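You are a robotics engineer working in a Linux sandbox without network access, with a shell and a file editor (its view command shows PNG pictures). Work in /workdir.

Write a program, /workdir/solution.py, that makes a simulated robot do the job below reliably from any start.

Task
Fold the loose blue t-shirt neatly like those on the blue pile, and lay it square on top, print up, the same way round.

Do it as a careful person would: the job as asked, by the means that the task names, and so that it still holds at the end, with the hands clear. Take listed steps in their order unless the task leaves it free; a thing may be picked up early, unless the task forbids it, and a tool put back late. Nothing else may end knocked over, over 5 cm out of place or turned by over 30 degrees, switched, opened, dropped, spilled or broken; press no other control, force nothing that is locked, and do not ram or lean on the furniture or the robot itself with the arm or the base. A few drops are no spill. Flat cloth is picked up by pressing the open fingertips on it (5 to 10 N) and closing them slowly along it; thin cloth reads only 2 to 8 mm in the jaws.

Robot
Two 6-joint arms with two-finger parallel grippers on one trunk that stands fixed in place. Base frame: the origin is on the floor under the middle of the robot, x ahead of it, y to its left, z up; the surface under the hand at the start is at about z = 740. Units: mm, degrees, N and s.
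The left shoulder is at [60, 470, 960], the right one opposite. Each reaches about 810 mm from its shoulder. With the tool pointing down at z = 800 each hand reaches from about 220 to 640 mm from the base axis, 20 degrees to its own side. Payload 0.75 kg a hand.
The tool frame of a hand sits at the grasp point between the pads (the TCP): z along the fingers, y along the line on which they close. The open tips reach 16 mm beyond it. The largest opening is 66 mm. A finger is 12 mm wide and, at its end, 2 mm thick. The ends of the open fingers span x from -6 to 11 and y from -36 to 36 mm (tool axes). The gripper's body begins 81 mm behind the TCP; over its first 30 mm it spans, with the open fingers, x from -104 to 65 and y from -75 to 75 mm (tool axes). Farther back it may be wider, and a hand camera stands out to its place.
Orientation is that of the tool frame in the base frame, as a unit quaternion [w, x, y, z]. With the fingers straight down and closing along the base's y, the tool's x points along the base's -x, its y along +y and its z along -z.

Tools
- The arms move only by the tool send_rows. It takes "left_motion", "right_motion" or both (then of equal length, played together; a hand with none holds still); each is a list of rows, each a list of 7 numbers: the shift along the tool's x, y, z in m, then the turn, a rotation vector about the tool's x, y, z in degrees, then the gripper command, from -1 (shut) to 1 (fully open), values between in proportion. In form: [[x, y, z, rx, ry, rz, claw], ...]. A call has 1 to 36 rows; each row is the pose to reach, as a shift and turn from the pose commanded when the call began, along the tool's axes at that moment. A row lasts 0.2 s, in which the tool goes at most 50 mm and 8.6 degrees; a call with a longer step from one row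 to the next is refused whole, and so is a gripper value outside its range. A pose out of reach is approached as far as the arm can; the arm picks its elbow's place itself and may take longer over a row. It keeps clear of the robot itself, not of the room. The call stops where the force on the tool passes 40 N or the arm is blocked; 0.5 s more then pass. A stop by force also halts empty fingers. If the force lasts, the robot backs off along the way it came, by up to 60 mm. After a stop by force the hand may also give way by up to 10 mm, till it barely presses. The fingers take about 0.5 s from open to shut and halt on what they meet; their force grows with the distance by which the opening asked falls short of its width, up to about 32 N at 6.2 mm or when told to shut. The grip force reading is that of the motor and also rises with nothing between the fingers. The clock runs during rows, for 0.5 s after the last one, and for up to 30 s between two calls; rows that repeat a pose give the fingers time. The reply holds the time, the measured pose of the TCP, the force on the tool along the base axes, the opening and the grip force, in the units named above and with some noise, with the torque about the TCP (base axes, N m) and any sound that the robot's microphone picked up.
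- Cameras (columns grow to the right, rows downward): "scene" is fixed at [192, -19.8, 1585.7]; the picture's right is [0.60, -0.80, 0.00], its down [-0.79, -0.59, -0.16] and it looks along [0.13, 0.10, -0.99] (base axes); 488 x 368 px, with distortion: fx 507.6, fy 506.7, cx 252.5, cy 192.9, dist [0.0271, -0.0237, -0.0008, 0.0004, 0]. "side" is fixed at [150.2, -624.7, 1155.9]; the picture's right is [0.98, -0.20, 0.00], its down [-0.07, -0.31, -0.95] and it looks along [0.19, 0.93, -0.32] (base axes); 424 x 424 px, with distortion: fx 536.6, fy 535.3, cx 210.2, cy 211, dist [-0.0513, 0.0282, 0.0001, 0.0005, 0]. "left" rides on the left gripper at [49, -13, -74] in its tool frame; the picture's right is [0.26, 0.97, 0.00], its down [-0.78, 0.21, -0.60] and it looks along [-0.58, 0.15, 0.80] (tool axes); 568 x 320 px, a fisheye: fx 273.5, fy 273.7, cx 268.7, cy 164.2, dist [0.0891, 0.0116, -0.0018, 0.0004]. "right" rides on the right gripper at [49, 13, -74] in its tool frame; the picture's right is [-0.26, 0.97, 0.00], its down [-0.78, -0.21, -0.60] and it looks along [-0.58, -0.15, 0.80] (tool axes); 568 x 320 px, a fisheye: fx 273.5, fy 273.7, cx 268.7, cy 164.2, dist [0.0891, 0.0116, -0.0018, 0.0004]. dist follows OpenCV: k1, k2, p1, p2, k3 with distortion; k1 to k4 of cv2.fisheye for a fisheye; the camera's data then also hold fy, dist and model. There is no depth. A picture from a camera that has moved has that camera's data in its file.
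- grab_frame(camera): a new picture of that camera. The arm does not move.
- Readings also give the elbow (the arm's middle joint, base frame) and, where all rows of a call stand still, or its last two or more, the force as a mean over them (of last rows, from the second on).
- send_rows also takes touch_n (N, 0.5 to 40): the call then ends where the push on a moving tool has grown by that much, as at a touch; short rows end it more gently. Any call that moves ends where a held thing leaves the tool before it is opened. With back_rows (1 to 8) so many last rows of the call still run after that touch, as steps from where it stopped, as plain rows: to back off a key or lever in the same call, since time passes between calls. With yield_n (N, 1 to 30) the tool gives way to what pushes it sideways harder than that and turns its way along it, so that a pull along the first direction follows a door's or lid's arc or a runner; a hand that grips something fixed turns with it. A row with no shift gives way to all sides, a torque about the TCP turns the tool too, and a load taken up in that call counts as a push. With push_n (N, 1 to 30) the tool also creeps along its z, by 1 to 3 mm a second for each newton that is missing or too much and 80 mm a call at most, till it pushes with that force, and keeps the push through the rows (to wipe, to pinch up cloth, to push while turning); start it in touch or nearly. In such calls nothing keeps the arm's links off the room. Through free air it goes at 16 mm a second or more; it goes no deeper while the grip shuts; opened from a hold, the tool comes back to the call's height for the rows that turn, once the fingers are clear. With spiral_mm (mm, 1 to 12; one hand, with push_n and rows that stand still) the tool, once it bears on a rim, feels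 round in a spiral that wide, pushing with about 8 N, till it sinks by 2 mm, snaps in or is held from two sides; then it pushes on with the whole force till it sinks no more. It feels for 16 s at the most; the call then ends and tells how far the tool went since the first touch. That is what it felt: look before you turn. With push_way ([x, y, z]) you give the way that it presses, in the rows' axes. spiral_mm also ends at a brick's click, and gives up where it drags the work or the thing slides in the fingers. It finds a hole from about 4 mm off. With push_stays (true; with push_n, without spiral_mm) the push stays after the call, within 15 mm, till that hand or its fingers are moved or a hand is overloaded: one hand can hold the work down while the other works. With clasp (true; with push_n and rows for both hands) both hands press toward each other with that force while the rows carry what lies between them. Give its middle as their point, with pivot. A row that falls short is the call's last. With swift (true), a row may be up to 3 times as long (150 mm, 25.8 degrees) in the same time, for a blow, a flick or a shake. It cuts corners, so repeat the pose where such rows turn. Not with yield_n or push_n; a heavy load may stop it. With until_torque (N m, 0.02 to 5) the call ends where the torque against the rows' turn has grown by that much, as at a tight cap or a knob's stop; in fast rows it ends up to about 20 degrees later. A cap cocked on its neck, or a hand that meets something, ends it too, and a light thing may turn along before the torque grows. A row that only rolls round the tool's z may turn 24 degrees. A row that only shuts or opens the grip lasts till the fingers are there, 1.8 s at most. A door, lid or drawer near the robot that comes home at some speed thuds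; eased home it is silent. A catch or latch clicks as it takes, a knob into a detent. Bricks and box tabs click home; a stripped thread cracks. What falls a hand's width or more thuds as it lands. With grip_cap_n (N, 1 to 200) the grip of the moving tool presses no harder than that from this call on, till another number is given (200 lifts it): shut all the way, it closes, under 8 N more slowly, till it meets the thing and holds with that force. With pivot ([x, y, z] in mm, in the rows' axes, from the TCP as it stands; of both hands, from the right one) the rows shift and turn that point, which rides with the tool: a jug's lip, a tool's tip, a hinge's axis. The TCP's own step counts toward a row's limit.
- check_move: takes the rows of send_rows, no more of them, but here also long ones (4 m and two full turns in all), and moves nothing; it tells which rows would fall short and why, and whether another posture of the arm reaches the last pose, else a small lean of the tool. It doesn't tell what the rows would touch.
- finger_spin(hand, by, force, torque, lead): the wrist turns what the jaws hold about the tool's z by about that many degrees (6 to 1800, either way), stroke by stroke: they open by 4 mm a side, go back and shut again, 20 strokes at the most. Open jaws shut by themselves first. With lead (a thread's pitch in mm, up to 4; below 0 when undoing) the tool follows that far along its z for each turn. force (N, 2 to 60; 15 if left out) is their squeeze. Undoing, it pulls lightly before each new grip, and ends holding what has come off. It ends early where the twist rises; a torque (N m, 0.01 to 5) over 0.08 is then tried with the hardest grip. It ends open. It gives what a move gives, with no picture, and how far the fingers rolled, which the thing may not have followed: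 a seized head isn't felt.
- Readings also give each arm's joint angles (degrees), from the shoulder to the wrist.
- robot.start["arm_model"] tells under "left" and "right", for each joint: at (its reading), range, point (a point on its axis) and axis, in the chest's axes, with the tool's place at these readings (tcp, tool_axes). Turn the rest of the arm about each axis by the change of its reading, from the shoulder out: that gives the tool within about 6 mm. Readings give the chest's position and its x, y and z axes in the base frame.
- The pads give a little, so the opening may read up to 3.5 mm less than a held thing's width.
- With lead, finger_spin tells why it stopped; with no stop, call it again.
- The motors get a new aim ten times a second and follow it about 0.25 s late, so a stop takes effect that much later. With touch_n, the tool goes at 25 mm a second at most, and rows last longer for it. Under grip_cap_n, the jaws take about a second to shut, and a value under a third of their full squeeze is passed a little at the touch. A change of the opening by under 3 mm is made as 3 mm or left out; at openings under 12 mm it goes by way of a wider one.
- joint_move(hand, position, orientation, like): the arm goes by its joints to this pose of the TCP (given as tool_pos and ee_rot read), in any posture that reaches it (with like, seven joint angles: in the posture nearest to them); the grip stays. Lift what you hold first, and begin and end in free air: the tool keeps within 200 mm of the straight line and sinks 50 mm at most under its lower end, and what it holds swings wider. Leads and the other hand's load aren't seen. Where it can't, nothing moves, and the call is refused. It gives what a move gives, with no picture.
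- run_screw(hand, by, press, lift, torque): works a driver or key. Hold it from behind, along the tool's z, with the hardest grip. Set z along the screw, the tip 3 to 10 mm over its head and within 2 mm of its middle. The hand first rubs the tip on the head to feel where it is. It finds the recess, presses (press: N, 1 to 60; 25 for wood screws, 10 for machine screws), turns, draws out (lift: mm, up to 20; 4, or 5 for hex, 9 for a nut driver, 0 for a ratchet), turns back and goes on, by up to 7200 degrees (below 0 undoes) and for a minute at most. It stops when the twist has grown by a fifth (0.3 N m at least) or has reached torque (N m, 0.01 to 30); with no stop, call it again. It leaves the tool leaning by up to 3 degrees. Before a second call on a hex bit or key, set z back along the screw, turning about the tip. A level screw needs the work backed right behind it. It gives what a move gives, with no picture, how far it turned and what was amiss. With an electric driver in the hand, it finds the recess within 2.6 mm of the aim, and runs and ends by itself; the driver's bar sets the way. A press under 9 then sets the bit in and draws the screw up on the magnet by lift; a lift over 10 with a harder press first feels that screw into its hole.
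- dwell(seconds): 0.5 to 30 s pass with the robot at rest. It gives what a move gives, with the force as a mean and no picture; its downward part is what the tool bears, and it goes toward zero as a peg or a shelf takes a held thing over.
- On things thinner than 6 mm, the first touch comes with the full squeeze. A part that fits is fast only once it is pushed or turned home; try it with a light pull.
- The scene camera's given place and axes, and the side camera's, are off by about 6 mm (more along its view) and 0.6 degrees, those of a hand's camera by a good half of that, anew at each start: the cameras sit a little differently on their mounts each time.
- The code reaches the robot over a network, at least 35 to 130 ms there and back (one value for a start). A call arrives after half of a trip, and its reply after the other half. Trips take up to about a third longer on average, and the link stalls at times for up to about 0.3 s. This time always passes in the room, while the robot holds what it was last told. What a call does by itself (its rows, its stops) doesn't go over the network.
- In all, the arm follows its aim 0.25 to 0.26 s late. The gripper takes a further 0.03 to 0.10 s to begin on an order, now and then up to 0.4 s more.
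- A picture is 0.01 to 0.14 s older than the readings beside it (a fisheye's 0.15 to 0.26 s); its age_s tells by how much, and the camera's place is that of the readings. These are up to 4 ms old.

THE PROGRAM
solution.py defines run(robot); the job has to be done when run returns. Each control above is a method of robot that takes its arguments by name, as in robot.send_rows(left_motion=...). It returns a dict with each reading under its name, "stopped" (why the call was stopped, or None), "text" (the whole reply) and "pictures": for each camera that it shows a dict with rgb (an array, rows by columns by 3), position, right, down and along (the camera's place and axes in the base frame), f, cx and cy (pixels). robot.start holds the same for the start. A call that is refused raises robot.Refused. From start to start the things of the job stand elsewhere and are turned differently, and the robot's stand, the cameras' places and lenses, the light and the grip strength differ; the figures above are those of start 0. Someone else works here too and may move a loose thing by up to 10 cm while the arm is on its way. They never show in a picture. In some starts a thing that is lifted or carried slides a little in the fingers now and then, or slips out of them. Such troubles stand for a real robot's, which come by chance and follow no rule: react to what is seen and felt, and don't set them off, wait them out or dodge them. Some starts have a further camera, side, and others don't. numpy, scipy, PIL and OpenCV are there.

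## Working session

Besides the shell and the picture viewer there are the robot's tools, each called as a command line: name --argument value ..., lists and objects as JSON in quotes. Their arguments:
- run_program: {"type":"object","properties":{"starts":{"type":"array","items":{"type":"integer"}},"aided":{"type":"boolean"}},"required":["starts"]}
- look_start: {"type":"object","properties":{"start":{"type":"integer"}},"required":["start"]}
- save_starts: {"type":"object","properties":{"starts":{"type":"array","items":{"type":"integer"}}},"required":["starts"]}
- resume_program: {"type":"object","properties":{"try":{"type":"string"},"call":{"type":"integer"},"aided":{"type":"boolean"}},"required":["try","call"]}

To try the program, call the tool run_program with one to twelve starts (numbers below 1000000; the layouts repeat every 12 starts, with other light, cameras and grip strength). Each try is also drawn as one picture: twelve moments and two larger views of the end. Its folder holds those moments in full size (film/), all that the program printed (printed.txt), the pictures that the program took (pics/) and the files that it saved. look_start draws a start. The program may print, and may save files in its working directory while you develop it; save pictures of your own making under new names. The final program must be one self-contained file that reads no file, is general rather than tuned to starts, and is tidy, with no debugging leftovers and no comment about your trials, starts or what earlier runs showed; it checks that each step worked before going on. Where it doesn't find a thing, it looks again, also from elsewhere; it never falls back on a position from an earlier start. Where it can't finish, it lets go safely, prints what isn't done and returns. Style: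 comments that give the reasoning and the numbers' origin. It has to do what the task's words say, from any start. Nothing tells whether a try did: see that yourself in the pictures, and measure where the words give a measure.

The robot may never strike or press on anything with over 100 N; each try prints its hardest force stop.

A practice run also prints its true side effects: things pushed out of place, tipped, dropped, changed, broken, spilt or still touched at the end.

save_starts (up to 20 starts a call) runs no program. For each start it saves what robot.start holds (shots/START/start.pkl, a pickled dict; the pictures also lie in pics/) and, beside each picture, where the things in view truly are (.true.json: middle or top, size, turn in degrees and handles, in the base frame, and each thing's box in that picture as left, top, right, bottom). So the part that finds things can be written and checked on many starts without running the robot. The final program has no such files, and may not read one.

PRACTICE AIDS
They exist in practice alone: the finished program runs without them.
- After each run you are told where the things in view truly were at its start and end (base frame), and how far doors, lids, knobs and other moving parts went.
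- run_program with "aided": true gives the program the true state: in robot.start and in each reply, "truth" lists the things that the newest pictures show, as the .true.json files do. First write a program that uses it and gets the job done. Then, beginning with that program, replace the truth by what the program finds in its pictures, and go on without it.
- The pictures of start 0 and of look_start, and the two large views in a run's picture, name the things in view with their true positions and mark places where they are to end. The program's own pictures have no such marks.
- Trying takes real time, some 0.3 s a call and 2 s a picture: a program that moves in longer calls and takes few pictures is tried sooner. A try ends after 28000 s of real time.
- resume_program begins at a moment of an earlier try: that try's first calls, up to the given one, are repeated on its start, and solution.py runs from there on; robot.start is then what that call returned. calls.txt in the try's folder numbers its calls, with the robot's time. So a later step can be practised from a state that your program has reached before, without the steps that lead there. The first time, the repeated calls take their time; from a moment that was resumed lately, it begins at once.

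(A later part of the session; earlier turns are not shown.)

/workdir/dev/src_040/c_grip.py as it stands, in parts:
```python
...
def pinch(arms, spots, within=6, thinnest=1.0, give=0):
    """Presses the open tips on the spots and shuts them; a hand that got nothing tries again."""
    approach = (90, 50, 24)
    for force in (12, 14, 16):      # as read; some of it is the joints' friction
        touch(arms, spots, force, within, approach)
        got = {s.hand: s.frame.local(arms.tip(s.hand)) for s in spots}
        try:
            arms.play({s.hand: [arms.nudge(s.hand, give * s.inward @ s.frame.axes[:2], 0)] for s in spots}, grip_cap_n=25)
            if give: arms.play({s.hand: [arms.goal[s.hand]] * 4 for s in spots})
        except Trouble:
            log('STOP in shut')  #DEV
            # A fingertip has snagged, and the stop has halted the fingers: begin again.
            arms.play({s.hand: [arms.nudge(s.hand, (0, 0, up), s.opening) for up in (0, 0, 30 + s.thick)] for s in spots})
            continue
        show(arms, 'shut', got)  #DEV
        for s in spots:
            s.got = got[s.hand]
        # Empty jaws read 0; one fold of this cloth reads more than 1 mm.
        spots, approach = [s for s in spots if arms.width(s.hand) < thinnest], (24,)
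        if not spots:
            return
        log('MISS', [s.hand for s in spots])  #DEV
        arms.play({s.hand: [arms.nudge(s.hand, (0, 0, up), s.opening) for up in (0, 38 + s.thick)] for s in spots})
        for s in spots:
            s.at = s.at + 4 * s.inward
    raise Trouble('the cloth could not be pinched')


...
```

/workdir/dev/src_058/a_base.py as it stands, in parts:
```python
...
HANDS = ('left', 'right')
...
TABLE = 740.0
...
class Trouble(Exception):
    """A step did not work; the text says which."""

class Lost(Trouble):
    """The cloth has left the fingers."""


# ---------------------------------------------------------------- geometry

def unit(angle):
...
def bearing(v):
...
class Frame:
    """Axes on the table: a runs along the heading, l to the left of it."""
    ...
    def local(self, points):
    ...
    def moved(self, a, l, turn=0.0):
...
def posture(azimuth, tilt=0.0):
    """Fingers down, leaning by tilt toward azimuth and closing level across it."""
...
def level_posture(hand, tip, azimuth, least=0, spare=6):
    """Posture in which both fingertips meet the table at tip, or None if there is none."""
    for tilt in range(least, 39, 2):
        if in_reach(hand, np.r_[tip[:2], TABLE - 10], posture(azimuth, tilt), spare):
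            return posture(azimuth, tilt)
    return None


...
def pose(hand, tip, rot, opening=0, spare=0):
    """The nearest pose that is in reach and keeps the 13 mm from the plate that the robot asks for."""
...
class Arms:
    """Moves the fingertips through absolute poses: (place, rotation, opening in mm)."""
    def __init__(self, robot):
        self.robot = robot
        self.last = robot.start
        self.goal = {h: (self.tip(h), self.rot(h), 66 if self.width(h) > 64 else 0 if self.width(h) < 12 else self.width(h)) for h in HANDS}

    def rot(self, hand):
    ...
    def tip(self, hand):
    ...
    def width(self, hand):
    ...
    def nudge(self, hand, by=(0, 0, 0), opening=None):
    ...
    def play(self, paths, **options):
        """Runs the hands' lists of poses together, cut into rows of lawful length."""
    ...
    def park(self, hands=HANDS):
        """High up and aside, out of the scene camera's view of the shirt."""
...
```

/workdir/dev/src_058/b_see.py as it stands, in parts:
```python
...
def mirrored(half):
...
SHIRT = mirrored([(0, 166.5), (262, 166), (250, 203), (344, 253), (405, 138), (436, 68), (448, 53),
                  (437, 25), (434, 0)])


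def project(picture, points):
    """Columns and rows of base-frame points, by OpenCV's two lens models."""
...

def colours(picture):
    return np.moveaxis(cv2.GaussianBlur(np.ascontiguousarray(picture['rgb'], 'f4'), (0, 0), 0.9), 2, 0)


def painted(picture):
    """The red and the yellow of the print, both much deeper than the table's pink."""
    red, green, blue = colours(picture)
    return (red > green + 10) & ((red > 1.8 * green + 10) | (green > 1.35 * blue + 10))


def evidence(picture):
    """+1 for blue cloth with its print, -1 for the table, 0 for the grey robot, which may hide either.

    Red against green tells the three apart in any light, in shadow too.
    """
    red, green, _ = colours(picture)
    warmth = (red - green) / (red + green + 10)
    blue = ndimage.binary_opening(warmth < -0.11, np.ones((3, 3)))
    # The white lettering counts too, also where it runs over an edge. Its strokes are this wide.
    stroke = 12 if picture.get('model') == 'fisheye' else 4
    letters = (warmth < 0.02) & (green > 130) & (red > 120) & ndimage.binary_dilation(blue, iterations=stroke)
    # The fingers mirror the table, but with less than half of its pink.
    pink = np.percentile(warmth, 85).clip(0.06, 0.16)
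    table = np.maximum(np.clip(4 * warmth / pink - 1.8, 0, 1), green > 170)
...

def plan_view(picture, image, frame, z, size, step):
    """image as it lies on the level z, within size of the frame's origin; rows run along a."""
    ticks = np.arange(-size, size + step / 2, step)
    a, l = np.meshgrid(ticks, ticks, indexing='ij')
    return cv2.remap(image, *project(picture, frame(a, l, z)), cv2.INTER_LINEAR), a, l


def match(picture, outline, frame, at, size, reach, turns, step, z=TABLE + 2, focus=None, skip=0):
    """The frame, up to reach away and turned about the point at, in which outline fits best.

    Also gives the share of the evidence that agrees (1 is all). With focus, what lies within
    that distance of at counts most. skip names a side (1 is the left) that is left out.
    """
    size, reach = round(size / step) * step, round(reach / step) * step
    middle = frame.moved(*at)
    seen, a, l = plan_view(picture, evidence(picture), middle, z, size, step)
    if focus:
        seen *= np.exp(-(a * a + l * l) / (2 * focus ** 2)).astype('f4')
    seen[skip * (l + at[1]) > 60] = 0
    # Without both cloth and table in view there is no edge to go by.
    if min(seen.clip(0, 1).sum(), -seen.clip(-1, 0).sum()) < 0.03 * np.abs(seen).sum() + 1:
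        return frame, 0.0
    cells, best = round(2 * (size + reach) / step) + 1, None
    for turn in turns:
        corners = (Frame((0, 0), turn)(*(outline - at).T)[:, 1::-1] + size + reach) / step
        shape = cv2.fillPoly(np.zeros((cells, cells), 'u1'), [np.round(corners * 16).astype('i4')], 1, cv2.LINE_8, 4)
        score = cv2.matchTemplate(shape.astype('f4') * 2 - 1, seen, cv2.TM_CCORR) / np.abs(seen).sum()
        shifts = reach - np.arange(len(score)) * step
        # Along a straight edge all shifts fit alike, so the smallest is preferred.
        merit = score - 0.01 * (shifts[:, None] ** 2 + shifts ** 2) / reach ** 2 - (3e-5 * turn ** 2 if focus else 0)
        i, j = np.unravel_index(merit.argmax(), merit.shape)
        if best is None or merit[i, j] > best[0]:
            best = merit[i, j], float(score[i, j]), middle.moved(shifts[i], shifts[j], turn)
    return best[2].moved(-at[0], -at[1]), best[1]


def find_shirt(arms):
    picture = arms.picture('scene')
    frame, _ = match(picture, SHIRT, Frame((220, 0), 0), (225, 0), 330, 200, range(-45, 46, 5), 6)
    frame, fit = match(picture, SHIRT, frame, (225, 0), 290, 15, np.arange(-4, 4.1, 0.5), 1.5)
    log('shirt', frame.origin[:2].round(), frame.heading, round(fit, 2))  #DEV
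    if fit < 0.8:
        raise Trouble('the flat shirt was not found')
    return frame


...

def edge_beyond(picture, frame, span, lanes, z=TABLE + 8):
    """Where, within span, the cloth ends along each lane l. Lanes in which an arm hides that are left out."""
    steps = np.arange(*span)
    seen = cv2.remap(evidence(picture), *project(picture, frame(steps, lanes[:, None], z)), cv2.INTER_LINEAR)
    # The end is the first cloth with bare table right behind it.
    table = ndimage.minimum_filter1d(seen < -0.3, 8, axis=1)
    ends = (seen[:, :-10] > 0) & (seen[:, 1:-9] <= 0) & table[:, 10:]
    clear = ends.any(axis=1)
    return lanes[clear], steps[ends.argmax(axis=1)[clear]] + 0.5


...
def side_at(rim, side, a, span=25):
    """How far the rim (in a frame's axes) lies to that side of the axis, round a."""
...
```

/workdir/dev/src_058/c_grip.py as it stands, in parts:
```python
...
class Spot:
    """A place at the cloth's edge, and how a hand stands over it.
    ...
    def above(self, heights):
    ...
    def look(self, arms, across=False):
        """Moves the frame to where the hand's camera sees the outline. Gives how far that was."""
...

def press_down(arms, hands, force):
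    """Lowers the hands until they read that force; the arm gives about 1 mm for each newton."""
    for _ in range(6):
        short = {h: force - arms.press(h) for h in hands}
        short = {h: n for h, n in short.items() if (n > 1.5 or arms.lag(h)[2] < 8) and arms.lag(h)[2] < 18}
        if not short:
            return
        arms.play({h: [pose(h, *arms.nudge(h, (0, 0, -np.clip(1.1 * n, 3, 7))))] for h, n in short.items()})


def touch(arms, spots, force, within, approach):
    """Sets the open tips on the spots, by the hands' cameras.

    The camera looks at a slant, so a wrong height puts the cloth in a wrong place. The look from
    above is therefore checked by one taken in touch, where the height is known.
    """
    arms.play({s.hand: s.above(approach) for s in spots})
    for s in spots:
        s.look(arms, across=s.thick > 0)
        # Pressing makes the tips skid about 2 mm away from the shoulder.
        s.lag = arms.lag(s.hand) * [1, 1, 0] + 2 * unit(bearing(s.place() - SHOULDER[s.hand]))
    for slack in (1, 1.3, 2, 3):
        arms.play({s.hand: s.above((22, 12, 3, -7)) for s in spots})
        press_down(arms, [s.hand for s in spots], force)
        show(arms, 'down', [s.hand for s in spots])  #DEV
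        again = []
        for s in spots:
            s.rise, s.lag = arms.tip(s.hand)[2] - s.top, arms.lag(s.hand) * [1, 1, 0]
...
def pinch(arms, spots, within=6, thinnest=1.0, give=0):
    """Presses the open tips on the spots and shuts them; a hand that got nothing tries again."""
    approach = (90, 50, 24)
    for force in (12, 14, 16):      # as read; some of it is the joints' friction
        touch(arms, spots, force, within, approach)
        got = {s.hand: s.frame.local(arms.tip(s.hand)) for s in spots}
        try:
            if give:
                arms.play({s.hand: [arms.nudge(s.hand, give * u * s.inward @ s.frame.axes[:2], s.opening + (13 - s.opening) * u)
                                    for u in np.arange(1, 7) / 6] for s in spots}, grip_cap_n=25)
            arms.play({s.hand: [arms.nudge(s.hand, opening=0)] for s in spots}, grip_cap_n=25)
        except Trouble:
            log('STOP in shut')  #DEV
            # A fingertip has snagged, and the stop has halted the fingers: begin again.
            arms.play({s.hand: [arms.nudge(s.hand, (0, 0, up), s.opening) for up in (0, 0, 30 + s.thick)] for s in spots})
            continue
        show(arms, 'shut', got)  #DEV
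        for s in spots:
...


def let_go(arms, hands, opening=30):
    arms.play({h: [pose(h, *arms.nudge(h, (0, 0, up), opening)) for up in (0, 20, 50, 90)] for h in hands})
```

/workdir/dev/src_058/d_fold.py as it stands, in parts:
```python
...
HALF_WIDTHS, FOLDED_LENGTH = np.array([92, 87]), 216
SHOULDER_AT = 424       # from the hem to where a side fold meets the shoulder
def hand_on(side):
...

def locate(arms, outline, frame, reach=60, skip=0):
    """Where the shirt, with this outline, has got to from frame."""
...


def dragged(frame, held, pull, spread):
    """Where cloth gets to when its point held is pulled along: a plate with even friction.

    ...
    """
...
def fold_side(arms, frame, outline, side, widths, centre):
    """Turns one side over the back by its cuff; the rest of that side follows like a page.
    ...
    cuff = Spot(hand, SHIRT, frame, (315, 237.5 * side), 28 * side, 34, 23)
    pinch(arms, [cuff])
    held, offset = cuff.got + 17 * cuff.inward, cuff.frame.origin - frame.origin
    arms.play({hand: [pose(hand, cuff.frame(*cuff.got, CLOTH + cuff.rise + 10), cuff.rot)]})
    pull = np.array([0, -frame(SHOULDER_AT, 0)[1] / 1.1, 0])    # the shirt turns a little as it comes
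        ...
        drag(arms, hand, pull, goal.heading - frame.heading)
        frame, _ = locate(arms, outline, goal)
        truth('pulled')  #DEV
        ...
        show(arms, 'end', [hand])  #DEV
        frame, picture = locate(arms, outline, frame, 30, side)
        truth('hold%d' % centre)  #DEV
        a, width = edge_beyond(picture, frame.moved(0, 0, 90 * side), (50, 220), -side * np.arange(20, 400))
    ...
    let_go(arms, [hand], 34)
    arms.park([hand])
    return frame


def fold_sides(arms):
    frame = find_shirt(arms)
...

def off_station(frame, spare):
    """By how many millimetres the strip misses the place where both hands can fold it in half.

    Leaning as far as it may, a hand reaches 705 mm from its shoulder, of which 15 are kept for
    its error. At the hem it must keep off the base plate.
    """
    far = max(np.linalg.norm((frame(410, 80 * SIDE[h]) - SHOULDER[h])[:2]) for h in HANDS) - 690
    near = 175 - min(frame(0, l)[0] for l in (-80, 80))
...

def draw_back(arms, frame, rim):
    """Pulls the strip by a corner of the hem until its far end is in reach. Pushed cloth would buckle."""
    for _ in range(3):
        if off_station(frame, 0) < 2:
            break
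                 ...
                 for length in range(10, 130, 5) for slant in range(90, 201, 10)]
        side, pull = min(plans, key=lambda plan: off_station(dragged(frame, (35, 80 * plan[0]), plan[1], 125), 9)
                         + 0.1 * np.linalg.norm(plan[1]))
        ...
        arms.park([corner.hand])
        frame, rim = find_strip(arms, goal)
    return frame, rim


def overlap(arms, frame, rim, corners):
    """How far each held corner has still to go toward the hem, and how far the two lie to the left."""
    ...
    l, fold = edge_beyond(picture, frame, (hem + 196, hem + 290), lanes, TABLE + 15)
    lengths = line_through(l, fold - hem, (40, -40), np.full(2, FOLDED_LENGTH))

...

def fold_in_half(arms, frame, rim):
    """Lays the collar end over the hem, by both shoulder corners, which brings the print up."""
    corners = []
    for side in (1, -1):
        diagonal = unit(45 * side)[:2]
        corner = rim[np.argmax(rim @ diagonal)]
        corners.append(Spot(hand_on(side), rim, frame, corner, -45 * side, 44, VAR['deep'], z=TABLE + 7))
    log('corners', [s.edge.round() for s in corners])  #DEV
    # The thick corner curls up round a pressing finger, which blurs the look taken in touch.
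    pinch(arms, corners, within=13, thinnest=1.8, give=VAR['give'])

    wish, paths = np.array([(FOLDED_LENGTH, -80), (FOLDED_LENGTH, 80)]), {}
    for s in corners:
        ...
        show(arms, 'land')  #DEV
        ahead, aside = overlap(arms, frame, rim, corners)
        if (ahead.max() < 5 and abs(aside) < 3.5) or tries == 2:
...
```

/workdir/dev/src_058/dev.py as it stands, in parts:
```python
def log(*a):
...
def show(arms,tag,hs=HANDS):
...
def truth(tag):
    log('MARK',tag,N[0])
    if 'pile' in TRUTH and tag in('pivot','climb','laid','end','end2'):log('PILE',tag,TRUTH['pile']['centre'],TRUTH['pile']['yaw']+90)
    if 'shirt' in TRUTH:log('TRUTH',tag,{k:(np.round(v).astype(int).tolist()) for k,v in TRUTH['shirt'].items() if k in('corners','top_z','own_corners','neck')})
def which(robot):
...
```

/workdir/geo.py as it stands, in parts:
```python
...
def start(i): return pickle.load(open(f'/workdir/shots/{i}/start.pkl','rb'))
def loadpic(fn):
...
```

View /workdir/m.png

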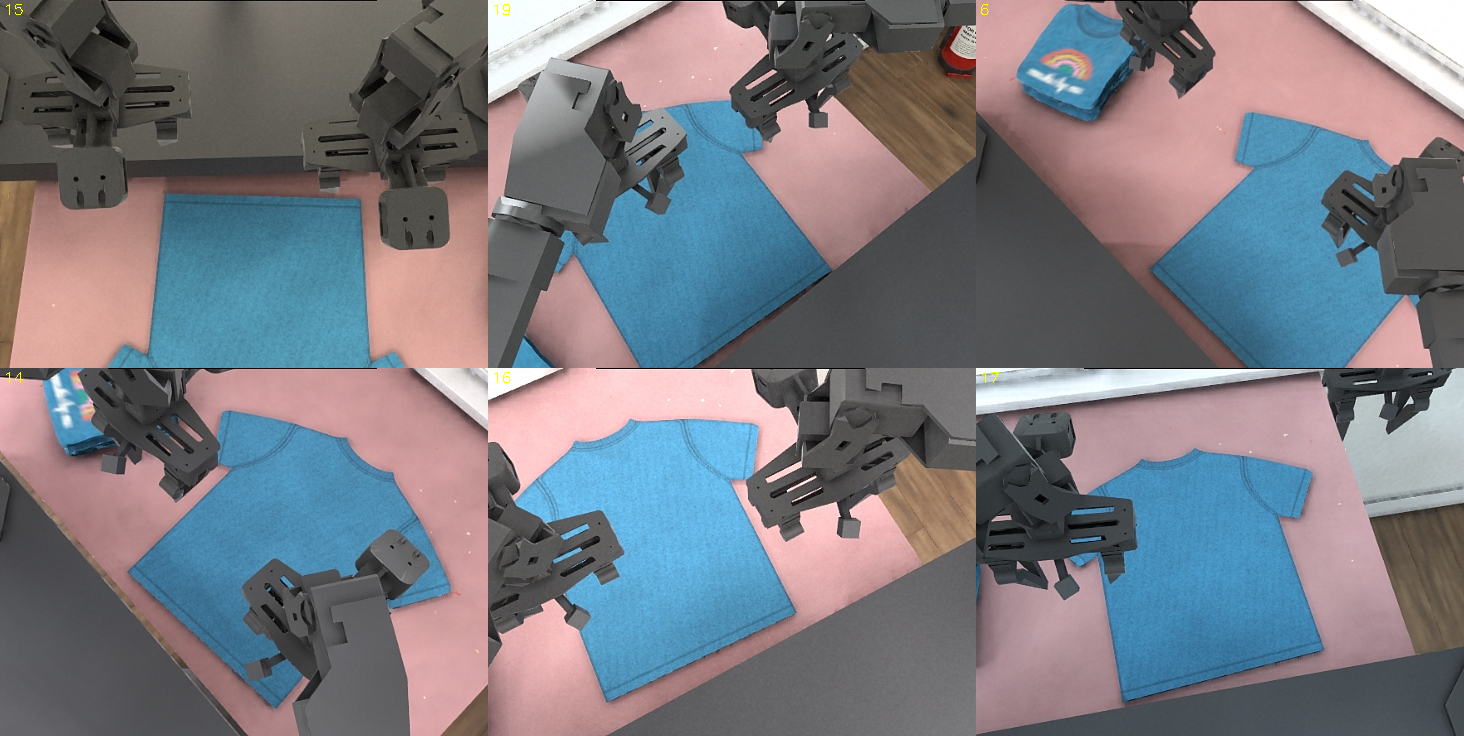

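```bash
cd /workdir && cat > ms.py <<'E'
import glob,re,cv2,numpy as np,sys
from geo import *
exec(open('src/a_base.py').read());exec(open('src/b_see.py').read())
tiles=[]
def mean_shape(tag,pat,mid,z,g):
    acc=[];ap=[]
    for r in sorted(sum((glob.glob(f'runs/{q}*') for q in g.split(',')),[])):
        L=open(r+'/log.txt').read()
        m=re.search(r'MARK %s (\d+)'%tag,L)
        if not m:continue
        q=re.findall(pat+r' \[ *(\S+) +(\S+) *\] (\S+)',L[:m.start()])
        if not q:continue
        x,y,h=map(float,q[-1]);F=Frame((x,y),h)
        sc=sorted(glob.glob(r+'/pics/*scene.png'));p=loadpic(sc[int(m.group(1))])
        s,a,l=plan_view(p,evidence(p),F.moved(mid,0),z,250,1);acc.append(s>0)
        if tag=='half':
            s,a,l=plan_view(p,painted(p).astype('f4'),F.moved(mid,0),TABLE+28,130,1);k=s>.5
            im=plan_view(p,np.ascontiguousarray(p['rgb'][:,:,::-1]),F.moved(mid,0),TABLE+28,130,1)[0];j=im.copy();j[k]=(0,255,0);tiles.append(np.vstack([im[::-1,::-1],j[::-1,::-1]]))
            if k.any():t=np.percentile(a[k],98);ap.append((r[5:],round(t+mid),round(l[k&(a>t-25)].mean()),int(k.sum())))
            else:ap.append((r,0))
    print(len(acc),ap);return np.mean(acc,0)
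A=mean_shape('drawn','strip',220,748,'045,02[6-9]');B=mean_shape('half','packet',110,754,'045')
for M,mid in((A,220),(B,110)):
    S=(M+M[:,::-1])/2>.5
    print('end',[(l,int(np.nonzero(S[:,250+l])[0].max()-250+mid)) for l in(0,15,25,40,53,60,68,78,85,89) if S[:,250+l].any()])
    print('start',[(l,int(np.nonzero(S[:,250+l])[0].min()-250+mid)) for l in(0,40,68,78,85) if S[:,250+l].any()])
    print('w',[(a,int(np.nonzero(S[250+a-mid])[0].max()-250)) for a in range(10,2*mid-10,25) if S[250+a-mid].any()])
cv2.imwrite('m.png',np.hstack(tiles))
E
python ms.py
```

```text
14 []
5 [('045_start0', 78, -1, 671), ('045_start11', 77, -17, 550), ('045_start4', 75, -2, 555), ('045_start5', 68, -31, 67), ('045_start8', 82, -3, 723)]
end [(0, 428), (15, 428), (25, 429), (40, 435), (53, 439), (60, 437), (68, 429), (78, 423), (85, 422), (89, 420)]
start [(0, 0), (40, -1), (68, 1), (78, 1), (85, 3)]
w [(10, 88), (35, 89), (60, 90), (85, 90), (110, 91), (135, 91), (160, 92), (185, 92), (210, 93), (235, 92), (260, 91), (285, 91), (310, 92), (335, 93), (360, 94), (385, 93), (410, 93)]
end [(0, 215), (15, 214), (25, 214), (40, 213), (53, 214), (60, 213), (68, 213), (78, 212), (85, 208), (89, 203)]
start [(0, -6), (40, 3), (68, -3), (78, -2), (85, 0)]
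w [(10, 91), (35, 91), (60, 93), (85, 95), (110, 95), (135, 94), (160, 92), (185, 89)]
```

View /workdir/m.png

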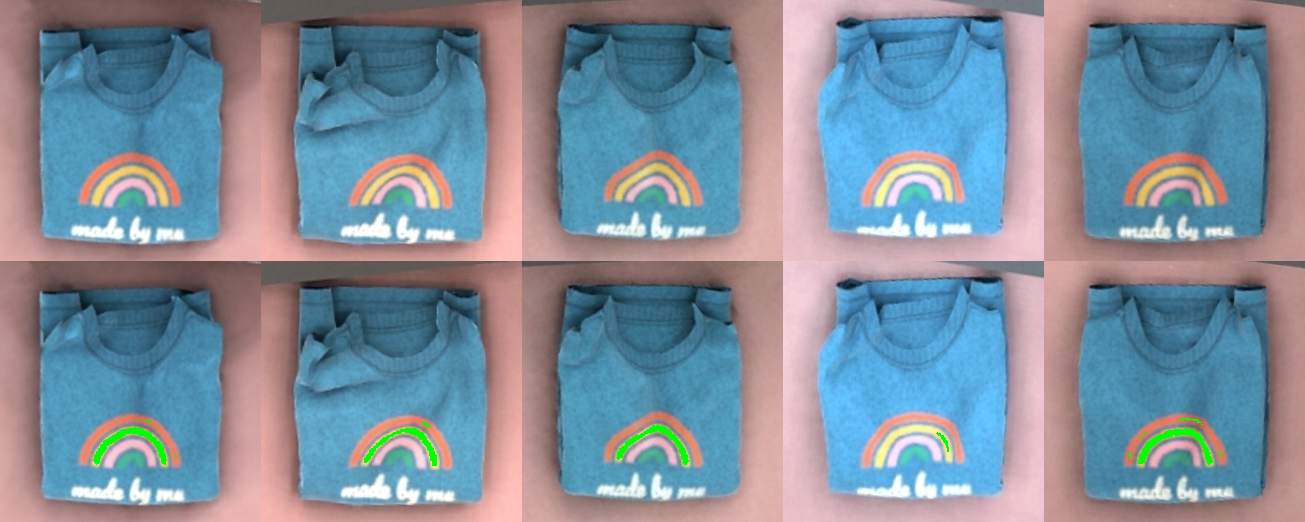

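```bash
cd /workdir && python - <<'E'
import re
# ---------------- base
s=open('src/a_base.py').read()
s=s.replace("""        self.goal = {h: (self.tip(h), self.rot(h), 66 if self.width(h) > 64 else 0 if self.width(h) < 12 else self.width(h)) for h in HANDS}
""","""        self.goal = {h: (self.tip(h), self.rot(h), 66) for h in HANDS}
""")
s=s.replace("for tilt in range(least, 39, 2):","for tilt in range(least, 43, 2):")
s=s.replace('''

class Lost(Trouble):
    """The cloth has left the fingers."""
''','')
s+='''
    def clear(self):
        """Lets go of everything, lifts the hands straight off the cloth and parks them."""
        low = [h for h in HANDS if self.tip(h)[2] < 900]
        if low:
            let_go(self, low, 44)
        self.park()


def let_go(arms, hands, opening):
    arms.play({h: [pose(h, *arms.nudge(h, (0, 0, up), opening)) for up in (0, 20, 50, 90)] for h in hands})
'''
open('src/a_base.py','w').write(s)

# ---------------- see
s=open('src/b_see.py').read()
s=s.replace("""                  (437, 25), (434, 0)])
""","""                  (437, 25), (434, 0)])
# The same with both sides folded in: hem corner, shoulder corner, collar, neck.
STRIP = mirrored([(0, 90), (420, 93), (423, 78), (439, 56), (429, 25), (428, 0)])
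""")
a=s.index("def colours(");b=s.index("def plan_view(")
s=s[:a]+'''def colours(picture):
    """Red, green and blue, and the warmth: red against green, which changes little with light and shadow."""
    red, green, blue = np.moveaxis(cv2.GaussianBlur(np.ascontiguousarray(picture['rgb'], 'f4'), (0, 0), 0.9), 2, 0)
    return red, green, blue, (red - green) / (red + green + 10)


def evidence(picture):
    """+1 for blue cloth with its print, -1 for the table, 0 for the grey robot, which may hide either."""
    red, green, blue, warmth = colours(picture)
    cloth = ndimage.binary_opening(warmth < -0.11, np.ones((3, 3)))
    # The white lettering counts too, also where it runs over an edge. Its strokes are this wide.
    stroke = 12 if picture.get('model') == 'fisheye' else 4
    letters = (warmth < 0.02) & (green > 130) & (red > 120) & ndimage.binary_dilation(cloth, iterations=stroke)
    # The fingers mirror the table, but with less than half of its pink.
    pink = np.percentile(warmth, 85).clip(0.06, 0.16)
    table = np.maximum(np.clip(4 * warmth / pink - 1.8, 0, 1), green > 170)
    # The rainbow's red and yellow are much deeper than that pink.
    paint = (red > green + 10) & ((red > 1.8 * green + 10) | (green > 1.35 * blue + 10))
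    table[ndimage.binary_dilation(paint, iterations=stroke // 3)] = 0
    return np.where(ndimage.binary_fill_holes(cloth | letters), 1, -table).astype('f4')


'''+s[b:]
s=s.replace('''def match(picture,''','''def drawn(corners, cells):
    """The polygon with these corners (row, column) as a square image."""
    return cv2.fillPoly(np.zeros((cells, cells), 'u1'), [np.round(corners[:, ::-1] * 16).astype('i4')], 1, cv2.LINE_8, 4)


def match(picture,''')
s=s.replace("""        corners = (Frame((0, 0), turn)(*(outline - at).T)[:, 1::-1] + size + reach) / step
        shape = cv2.fillPoly(np.zeros((cells, cells), 'u1'), [np.round(corners * 16).astype('i4')], 1, cv2.LINE_8, 4)
""","""        shape = drawn((Frame((0, 0), turn)(*(outline - at).T)[:, :2] + size + reach) / step, cells)
""")
a=s.index("def find_shirt(");b=s.index("def edge_beyond(")
s=s[:a]+'''def locate(picture, outline, frame, reach, turn=16, z=TABLE + 2, skip=0):
    """Where the shirt, with this outline, has got to from frame: first roughly, then finely."""
    middle = (outline[:, 0].max() / 2, 0)
    size, step = middle[0] + 65, 3 if reach <= 60 else 5
    frame, _ = match(picture, outline, frame, middle, size + reach / 3, reach, np.arange(-turn, turn + 1, step - 1), step, z, skip=skip)
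    frame, fit = match(picture, outline, frame, middle, size, 3 * step, np.arange(-3, 3.1, 0.5), 1.5, z, skip=skip)
    log('locate', frame.origin[:2].round(), round(frame.heading, 1), round(fit, 2))  #DEV
    if fit < 0.85:
        raise Trouble('the shirt does not lie as it should')
    return frame


def silhouette(picture, outline, frame, z=TABLE + 8):
    """The true rim, in frame's axes, of cloth that has about this outline.

    Not every scene camera sees the whole table; where it sees nothing, the outline stands in.
    Folded edges are round and stand out most about 8 mm over the table.
    """
    middle = np.array([outline[:, 0].max() / 2, 0])
    seen, _, _ = plan_view(picture, evidence(picture), frame.moved(*middle), z, 330, 1)
    expected = drawn(outline - middle + 330, len(seen)) > 0
    hidden = ndimage.binary_dilation(ndimage.binary_opening(seen == 0, np.ones((15, 15))), iterations=4)
    pieces, _ = ndimage.label(np.where(hidden, expected, seen > 0))
    piece = (pieces == np.bincount(pieces[expected & (pieces > 0)]).argmax()).astype('u1')
    rim = max(cv2.findContours(piece, cv2.RETR_EXTERNAL, cv2.CHAIN_APPROX_NONE)[0], key=len)
    return rim[:, 0, ::-1] + middle - 330


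def rainbow(picture, frame, z):
    """The crown of the print's rainbow, in the axes of a folded shirt's frame: what is warm within the blue."""
    warm = (colours(picture)[3] > 0.06) & (evidence(picture) > 0)
    seen, a, l = plan_view(picture, warm.astype('f4'), frame.moved(115, 0), z, 130, 1)
    # The arcs, 7 mm apart, are joined; the whole rainbow is 100 mm wide and 50 mm high.
    pieces, _ = ndimage.label(ndimage.binary_dilation(seen > 0.5, iterations=5))
    sizes = np.bincount(pieces[seen > 0.5], minlength=1)
    if sizes.max() < 400:
        raise Trouble('the print does not show')
    arcs = (pieces == sizes.argmax()) & (seen > 0.5)
    crown = np.percentile(a[arcs], 99)
    return np.array([crown + 115, np.percentile(l[arcs & (a > crown - 35)], (2, 98)).mean()])


'''+s[b:]
open('src/b_see.py','w').write(s)

# ---------------- grip
s=open('src/c_grip.py').read()
a=s.index("            if give:\n");b=s.index("        except Trouble:\n            log('STOP in shut')")
s=s[:a]+"""            arms.play({s.hand: [arms.nudge(s.hand, give * s.inward @ s.frame.axes[:2], 0)] for s in spots}, grip_cap_n=25)
            if give:
                arms.play({s.hand: [arms.goal[s.hand]] * 4 for s in spots})
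"""+s[b:]
s=s[:s.index("\n\ndef let_go(")]
s+='''

def unmoved(arms, outline, frame, z=TABLE + 2):
    """Checks that nobody has shifted the shirt since it was seen in frame. The hands may hide most of it."""
    middle = (outline[:, 0].max() / 2, 0)
    now, fit = match(arms.picture('scene'), outline, frame, middle, middle[0] + 100, 110, (-8, -4, 0, 4, 8), 4, z)
    log('unmoved', (now(*middle) - frame(*middle))[:2].round(), round(fit, 2))  #DEV
    if fit > 0.85 and np.linalg.norm(now(*middle) - frame(*middle)) > 25:
        raise Trouble('the shirt was moved')
'''
open('src/c_grip.py','w').write(s)

# ---------------- fold
s=open('src/d_fold.py').read()
a=s.index("def locate(");b=s.index("def dragged(");s=s[:a]+s[b:]
s=s.replace("""    pinch(arms, [cuff])
""","""    pinch(arms, [cuff])
    unmoved(arms, outline, frame)
""")
s=s.replace("frame, _ = locate(arms, outline, goal)","frame = locate(arms.picture('scene'), outline, goal, 60)")
s=s.replace("""        frame, picture = locate(arms, outline, frame, 30, side)
""","""        picture = arms.picture('scene')
        frame = locate(picture, outline, frame, 30, skip=side)
""")
s=s.replace("""    arms.park([hand])
    return frame

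""","""    arms.park([hand])
    return frame, lies

""")
a=s.index("def fold_sides(");b=s.index("def off_station(")
s=s[:a]+'''def one_side_folded(side, widths):
    """The outline with that side folded in, to these widths from the hem to the shoulder."""
    return np.r_[np.c_[np.linspace(0, SHOULDER_AT, len(widths)), widths], SHIRT[5:]] * [1, side]


def fold_first_side(arms):
    frame = locate(arms.picture('scene'), SHIRT, Frame((220, 0), 0), 200, 48)
    # A hand reaches across the shirt only if it lies toward that hand's side.
    side = 1 if frame(330, 0)[1] > 0 else -1
    return side, *fold_side(arms, frame, SHIRT, side, HALF_WIDTHS, False)


def fold_second_side(arms, side, frame, lies):
    """Folds the side opposite to this one, so far that the two together leave the right width."""
    picture, outline = arms.picture('scene'), one_side_folded(side, lies)
    frame = locate(picture, SHIRT, locate(picture, outline, frame, 120), 9, 2, skip=side)
    rim = silhouette(picture, outline, frame)
    first = np.array([side_at(rim, side, a) for a in (40, 200, 360)])
    log('first', first.round())  #DEV
    truth('first')  #DEV
    widths = np.clip(2 * HALF_WIDTHS - first[[0, 2]], HALF_WIDTHS - 6, HALF_WIDTHS + 4)
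    return fold_side(arms, frame, one_side_folded(side, first), -side, widths, True)[0]


def find_strip(arms, frame):
    """The frame of the shirt with both sides folded (origin at the middle of the hem), and its rim."""
    picture = arms.picture('scene')
    frame = locate(picture, STRIP, frame, 120, z=TABLE + 8)
    for _ in range(2):
        rim = silhouette(picture, STRIP, frame)
        near, far = [(side_at(rim, 1, a) - side_at(rim, -1, a)) / 2 for a in (70, 360)]
        hem = np.median(rim[(abs(rim[:, 1]) < 60) & (rim[:, 0] < 200), 0])
        frame = frame.moved(70, near, bearing((290, far - near))).moved(hem - 70, 0)
    rim = silhouette(picture, STRIP, frame)
    log('strip', frame.origin[:2].round(), round(frame.heading, 1), 'len', rim[:, 0].max().round(),  #DEV
        'w', [round(side_at(rim, 1, a) + side_at(rim, -1, a)) for a in (35, 120, 220, 300, 380)], 'off', round(off_station(frame, 0), 1))  #DEV
    return frame, rim


'''+s[b:]
s=s.replace("for h in HANDS) - 690","for h in HANDS) - 688")
s=s.replace("a hand reaches 705 mm from its shoulder, of which 15 are kept for","a hand reaches 712 mm from its shoulder, of which 24 are kept for")
s=s.replace('''def draw_back(arms, frame, rim):
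    """Pulls the strip by a corner of the hem until its far end is in reach. Pushed cloth would buckle."""
''','''def draw_back(arms, frame):
    """Pulls the strip by a corner of the hem until its far end is in reach. Pushed cloth would buckle."""
    frame, rim = find_strip(arms, frame)
    truth('second')  #DEV
''')
s=s.replace("""        frame, rim = find_strip(arms, goal)
""","""        frame, rim = find_strip(arms, goal)
    truth('drawn')  #DEV
""")
s=s.replace("def overlap(arms, frame, rim, corners):","def overlap(arms, frame, rim, corners, expected):")
s=s.replace("np.full(2, FOLDED_LENGTH))","np.full(2, expected))")
s=s.replace("ahead, aside = overlap(arms, frame, rim, corners)","ahead, aside = overlap(arms, frame, rim, corners, FOLDED_LENGTH + 7 * (tries == 0))")
s=s.replace("def fold_in_half(arms, frame, rim):","def fold_in_half(arms, frame):").replace("""    corners = []
    for side in (1, -1):""","""    frame, rim = draw_back(arms, frame)
    corners = []
    for side in (1, -1):""")
s=s.replace("44, VAR['deep'], z=","44, VAR['deep'][side < 0], z=")
s=s.replace("thinnest=1.8, give=VAR['give'])\n","thinnest=1.8)\n    unmoved(arms, STRIP, frame, TABLE + 8)\n")
s=s.rstrip('\n')+"\n    return frame.moved(FOLDED_LENGTH, 0, 180)\n"
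open('src/d_fold.py','w').write(s)
E
cat > src/e_lay.py <<'E'


# ------------------------------------------------------------------ laying

# The frame of a folded shirt has its origin in the middle of the fold and heads for the collar.
FOLDED = mirrored([(0, 94.5), (205, 94.5), (217, 68), (229, 53), (218, 25), (215, 0)])     # on the pile
PACKET = mirrored([(0, 92), (FOLDED_LENGTH, 92)])                                          # this one
CAMERA = np.array([47.0, -13.0, -90.0])     # the left hand's camera from its tips, tool axes
PILE_TOP = TABLE + 62       # three shirts of 21 mm
# Lifted by its side, the shirt's open corner droops, and the pile's wall would tuck it under. So the
# shirt is towed on this much too far out, where that corner hangs past the pile, and drawn back after.
OVERHANG = 66
BALANCE = 95        # from the fold to abreast of the middle of the weight


def find_packet(arms, frame):
    """The frame and the rim of the folded shirt, which lies about in this frame, and its rainbow's place."""
    picture = arms.picture('scene')
    frame = locate(picture, PACKET, frame, 120, 32, TABLE + 14)
    rim = silhouette(picture, PACKET, frame, TABLE + 14)
    fold = np.median(rim[(abs(rim[:, 1]) < 60) & (rim[:, 0] < 100), 0])
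    log('packet', frame.moved(fold, 0).origin[:2].round(), frame.heading, np.ptp(rim, axis=0).round())  #DEV
    return frame.moved(fold, 0), rim - (fold, 0), picture


def look_down(arms, place):
    """A picture from straight above this place; the camera looks down when the hand leans by 45 degrees."""
    rot = posture(90, -45)
    arms.play({'left': [pose('left', np.r_[place[:2], 1130] - rot.apply(CAMERA), rot, 66)]})
    return arms.picture('left')


def find_pile(arms):
    """The frame of the pile's top shirt, to within the few centimetres that a hand's camera is off."""
    for place in ((380, 460), (380, 660), (560, 460), (560, 660), (380, 280)):
        for _ in range(3):
            picture = look_down(arms, place)
            frame, fit = match(picture, FOLDED, Frame(place, 0).moved(-115, 0), (115, 0), 260, 180, range(-90, 90, 6), 6, PILE_TOP)
            log('pile?', place, frame(115, 0)[:2].round(), frame.heading, round(fit, 2))  #DEV
            if fit < 0.6 or np.linalg.norm(frame(115, 0)[:2] - place) < 45:
                break
            place = frame(115, 0)[:2]
        frame, fit = match(picture, FOLDED, frame, (115, 0), 170, 12, np.arange(-6, 6.1), 1.5, PILE_TOP)
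        log('pile', frame(115, 0)[:2].round(), frame.heading, round(fit, 2))  #DEV
        truth('pile')  #DEV
        if fit > 0.8:
            # The rainbow's crown lies 100 mm from the fold, so 129 mm from the other end.
            log('pile rainbow', rainbow(picture, frame, PILE_TOP))  #DEV
            return frame
    raise Trouble('the pile was not found')


def sight(arms, spot, approach, across=False):
    """Hovers over the spot until its place, as this hand reads it, has settled."""
    for _ in range(3):
        arms.play({spot.hand: spot.above(approach)})
        if spot.look(arms, across) < 14:
            break
        approach = approach[-1:]
    return spot.frame(*spot.edge)


def survey_pile(arms, frame):
    """The pile's frame as the left hand reads it in the posture in which it lays the shirt down."""
    far = Spot('left', FOLDED, frame, (205, 94.5), 0, 66, 43, PILE_TOP, PILE_TOP)
    shoulder = sight(arms, far, (120, 70, 30))
    near = Spot('left', FOLDED, far.frame, (40, 94.5), 0, 66, 43, PILE_TOP, PILE_TOP)
    heading = bearing(shoulder - sight(arms, near, (30,), across=True))
    arms.play({'left': near.above([90])})
    log('survey', Frame(shoulder, heading)(-90, -94.5).round(), round(heading, 1))  #DEV
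    return Frame(shoulder, heading).moved(-205, -94.5)


def turn_round(arms, frame, pile):
    """Tows the shirt by the middle of its fold to the pile's right, and swings it round there."""
    arms.park(['left'])
    frame, rim, _ = find_packet(arms, frame)
    grip = Spot('left', rim, frame, (0, 0), -270, 44, 27, z=TABLE + 12, thick=30)
    pinch(arms, [grip], within=7)
    unmoved(arms, PACKET, frame, TABLE + 14)
    ell, low = 165, TABLE + 25
    start, goal = grip.frame(ell + grip.got[0], grip.got[1]), pile(ell + OVERHANG, -315)
    goal[0] = np.clip(goal[0], 410, 560)
    while pile.local(goal)[1] > -315:
        goal[1] -= 2
    way, heading = bearing(goal - start), max(pile.heading, -8)
    axles = ([(start, t) for t in np.linspace(frame.heading - 180, way, 8)]
             + [(start + (goal - start) * u, way) for u in np.linspace(0, 1, 10)[1:]]
             + [(goal, t) for t in np.linspace(way, heading + 188, 22)[1:]])
    arms.play({'left': [pose('left', axle + ell * unit(t) + [0, 0, low], posture(t - 90), spare=35) for axle, t in axles]})
    show(arms, 'turned', ['left'])  #DEV
    let_go(arms, ['left'], 40)
    arms.play({'left': [pose('left', np.r_[goal[:2], TABLE + 190], posture(20), 66)]})
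    arms.park(['left'])
    return Frame(goal, heading).moved(-ell, 0)


def take_side(arms, frame, rim):
    """Pinches both halves at the shirt's left side, abreast of the middle of its weight."""
    corner = Spot('left', rim, frame, (0, side_at(rim, 1, 30)), 0, 44, 26, z=TABLE + 18, thick=30)
    sight(arms, corner, (90, 50, 24))
    grip = Spot('left', rim, corner.frame, (BALANCE, side_at(rim, 1, BALANCE)), 0, 66, VAR['sb'], z=TABLE + 12, thick=30)
    # One half alone reads about 4 mm in the jaws, and would be pulled off the other.
    pinch(arms, [grip], within=7, thinnest=5.5, give=10)
    unmoved(arms, PACKET, frame, TABLE + 14)
    log('got', grip.got.round(), (grip.frame.origin - frame.origin).round())  #DEV
    return grip


def tow_onto(arms, frame, pile):
    """Tows the shirt by its side up onto the pile. It follows like a trailer, with its axle 130 mm behind."""
    frame, rim, _ = find_packet(arms, frame)
    truth('round')  #DEV
    pile = survey_pile(arms, pile)
    log('P', pile.origin, pile.heading, 'W', frame.origin, frame.heading)  #DEV
    grip, ell = take_side(arms, frame, rim), 130
    begun, arrive = grip.frame.heading + 90, pile.heading + 90
    last = grip.got[1] + VAR['fin']
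    start, end = grip.frame(*grip.got) - (2 + ell) * unit(begun), pile(grip.got[0] + OVERHANG, last - ell)
    u = np.linspace(0, 1, 200)[:, None]
    span = np.linalg.norm(end - start)
    axle = ((1 - u) ** 3 * start + 3 * u * (1 - u) ** 2 * (start + 0.2 * span * unit(begun))
            + 3 * u ** 2 * (1 - u) * (end - 0.6 * span * unit(arrive)) + u ** 3 * end)
    travel = np.array([bearing(step) for step in np.gradient(axle, axis=0)])
    tips = axle + ell * np.array([unit(t) for t in travel])
    across = pile.local(tips)[:, 1]
    tips[:, 2] = PILE_TOP + np.interp(across, *np.transpose(VAR['climb'] + [(last - 18, VAR['hi']), (last, 18)]))
    length = np.r_[0, np.cumsum(np.linalg.norm(np.diff(tips, axis=0), axis=1))]
    picks = np.searchsorted(length, np.linspace(0, length[-1] - 1e-6, 2 + int(length[-1] / 34)))
    arms.play({'left': [pose('left', tips[i], posture(travel[i] - 90 + grip.azimuth), spare=35) for i in picks]})
    show(arms, 'laid', ['left'])  #DEV
    let_go(arms, ['left'], 40)
    return pile


def draw_square(arms, pile, crown):
    """Draws the shirt by its fold until that lies over the pile's. crown is its rainbow's place on it."""
    picture = look_down(arms, pile(120, 0))
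    truth('over')  #DEV
    # Blue on blue, the fold is hard to see, but the rainbow tells where it is. The pile's near end still shows.
    seen, fit = match(picture, FOLDED, pile, (20, 0), 130, 45, range(-14, 15, 2), 1.5, PILE_TOP, focus=60)
    fold = rainbow(picture, seen, PILE_TOP + 28) - crown
    log('over', (seen(20, 0) - pile(20, 0)).round(), round(seen.heading - pile.heading), round(fit, 2), 'fold', fold.round())  #DEV
    if fit < 0.7 or abs(fold[1]) > 60:
        raise Trouble('the shirt did not get onto the pile')
    for tries in range(3):
        if fold[0] < 18 or tries == 2:
            break
        grip = Spot('left', FOLDED, Frame(pile(20, 0), seen.heading).moved(-20, 0), (0, 94.5), 90, VAR['po'], 0, PILE_TOP, PILE_TOP, thick=30)
        grip.inward, grip.at = np.array([1.0, 0]), np.array([0, 60.0])
        sight(arms, grip, (90, 50, 24))
        grip.edge, grip.at = np.array([0, 45.0]), fold + (VAR['pb'] - VAR['po'] / 2, 0)
        pinch(arms, [grip], within=7)
        goal = np.array([grip.got[0] - fold[0] + VAR['pe'], grip.got[1] - fold[1]])
        arms.play({'left': [pose('left', grip.frame(*at, PILE_TOP + grip.rise + 14), grip.rot) for at in np.linspace(grip.got, goal, 6)]})
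        show(arms, 'drawn', ['left'])  #DEV
        let_go(arms, ['left'], 40)
        fold = rainbow(look_down(arms, pile(120, 0)), seen, PILE_TOP + 28) - crown
        log('fold', fold.round())  #DEV
    truth('end')  #DEV
    look_down(arms, pile(160, 0))  #DEV
    if abs(fold).max() > 25:
        raise Trouble('the shirt does not lie square on the pile')
E
cat > src/f_run.py <<'E'


# ----------------------------------------------------------------- the job

def persist(arms, step, *known):
    """Each step begins by looking, and checks what it sees. So after trouble it can let go and begin again."""
    for tries in range(3):
        try:
            return step(arms, *known)
        except Trouble as trouble:
            log('TROUBLE', step.__name__, trouble)  #DEV
            if tries == 2:
                raise
            arms.clear()


def run(robot):
    VAR.update(OVER(which(robot))); log(VAR)  #DEV
    arms = Arms(robot)
    try:
        arms.park()
        side, frame, lies = persist(arms, fold_first_side)
        frame = persist(arms, fold_second_side, side, frame, lies)
        frame = persist(arms, fold_in_half, frame)
        frame, _, picture = persist(arms, find_packet, frame)
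        truth('half')  #DEV
        crown = rainbow(picture, frame, TABLE + 28)
        log('crown', crown.round())  #DEV
        pile = persist(arms, find_pile)
        frame = persist(arms, turn_round, frame, pile)
        pile = persist(arms, tow_onto, frame, pile)
        draw_square(arms, pile, crown)
        arms.park()
    except (Trouble, robot.Refused) as trouble:
        print('The shirt is not folded on the pile:', trouble)
        arms.clear()
E
cat > src/x3.py <<'E'
VAR=dict(cl=8,gap=18,arc=32,ca=7,bow=0,deep=(34,30),ll=-9,lz=30,lh=120,sb=56,fin=14,hi=48,climb=[(-150,-37),(-130,10),(-110,45),(-85,62),(-50,62),(20,55)],po=54,pb=30,pe=2)
OVER=lambda k:{}
E
sed -i "s/tag in('pivot','climb','laid','end','end2')/tag in('pile','pivot','over','laid','end','end2')/" src/dev.py
python mk.py x3 && cat > t1.py <<'E'
import pickle,json,time,numpy as np,sys
exec(open('solution.py').read());log=lambda *a:None
bad=0
for k in range(0,100):
    p=pickle.load(open(f'shots/{k}/start.pkl','rb'))['pictures']['scene']
    T=json.load(open(f'shots/{k}/pics/000_scene.true.json'));T=T if isinstance(T,list) else T.get('things',T)
    t=[x for x in T if x['name']=='blue t-shirt'][0];o=np.array(t['own_corners'][:2]).mean(0);h=bearing(np.array(t['neck'])-o)
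    t0=time.time()
    try:F=locate(p,SHIRT,Frame((220,0),0),200,48);e=F(315,237)-Frame(o,h)(315,237);e2=F(315,-237)-Frame(o,h)(315,-237);m=max(np.linalg.norm(e),np.linalg.norm(e2))
    except Trouble as x:print(k,x);continue
    if m>16:print(k,round(m),(F.origin-o)[:2].round(),round(F.heading-h,1))
print(time.time()-t0)
E
python t1.py
```

```text
0 18 [ 8. -8.] -1.0
6 20 [19. -1.] 0.1
24 20 [14.  4.] 1.0
31 18 [16.  6.] -0.4
42 20 [ -5. -14.] -0.8
48 26 [-19.  12.] 0.5
54 24 [-18.  -9.] 1.2
56 16 [10. 13.] -0.5
57 22 [-17. -10.] -0.3
60 29 [-28.   9.] -1.0
63 21 [-12.   7.] 1.1
70 23 [10. 11.] 1.1
87 21 [-17.  11.] -0.4
95 18 [ 13. -12.] 0.4
0.13272714614868164
```

```bash
cd /workdir && python - <<'E'
s=open('src/d_fold.py').read()
s=s.replace("def off_station(frame, spare):","def off_station(frame, spare, margin=0):").replace("for h in HANDS) - 688","for h in HANDS) - 688 + margin")
s=s.replace("def draw_back(arms, frame):","def draw_back(arms, frame, margin):").replace("if off_station(frame, 0) < 2:","if off_station(frame, 0, margin) < 2:").replace("plan[1], 125), 9)","plan[1], 125), 9, margin)")
a=s.index("def fold_in_half(");b=s.index("    wish, paths =")
s=s[:a]+'''def take_corners(arms, frame):
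    """Pinches both shoulder corners. If that fails they may lie farther out than they looked, so they are drawn nearer."""
    for margin in (0, 16, 28):
        frame, rim = draw_back(arms, frame, margin)
        corners = [Spot(hand_on(side), rim, frame, rim[np.argmax(rim @ unit(45 * side)[:2])], -45 * side, 44,
                        VAR['deep'][side < 0], z=TABLE + 7) for side in (1, -1)]
        log('corners', [s.edge.round() for s in corners])  #DEV
        try:
            # The thick corner curls up round a pressing finger, which blurs the look taken in touch.
            pinch(arms, corners, within=13, thinnest=1.8)
            return frame, rim, corners
        except Trouble as trouble:
            log('TROUBLE corners', trouble)  #DEV
            arms.clear()
    raise Trouble('the shoulder corners could not be taken')


def fold_in_half(arms, frame):
    """Lays the collar end over the hem, by both shoulder corners, which brings the print up."""
    frame, rim, corners = take_corners(arms, frame)
    unmoved(arms, STRIP, frame, TABLE + 8)
'''+s[b:]
open('src/d_fold.py','w').write(s)
s=open('src/c_grip.py').read()
s=s.replace("""        s.look(arms, across=s.thick > 0)
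""","""        if s.look(arms, across=s.thick > 0) > 30:       # nearly as far as one look searches
            sight(arms, s, approach[-1:], across=s.thick > 0)
""")
e=open('src/e_lay.py').read();a=e.index("def sight(");b=e.index("def survey_pile(")
s=s.replace("def press_down(",e[a:b]+"def press_down(");open('src/c_grip.py','w').write(s);open('src/e_lay.py','w').write(e[:a]+e[b:])
E
python mk.py x3
```

```text
(no output)
```

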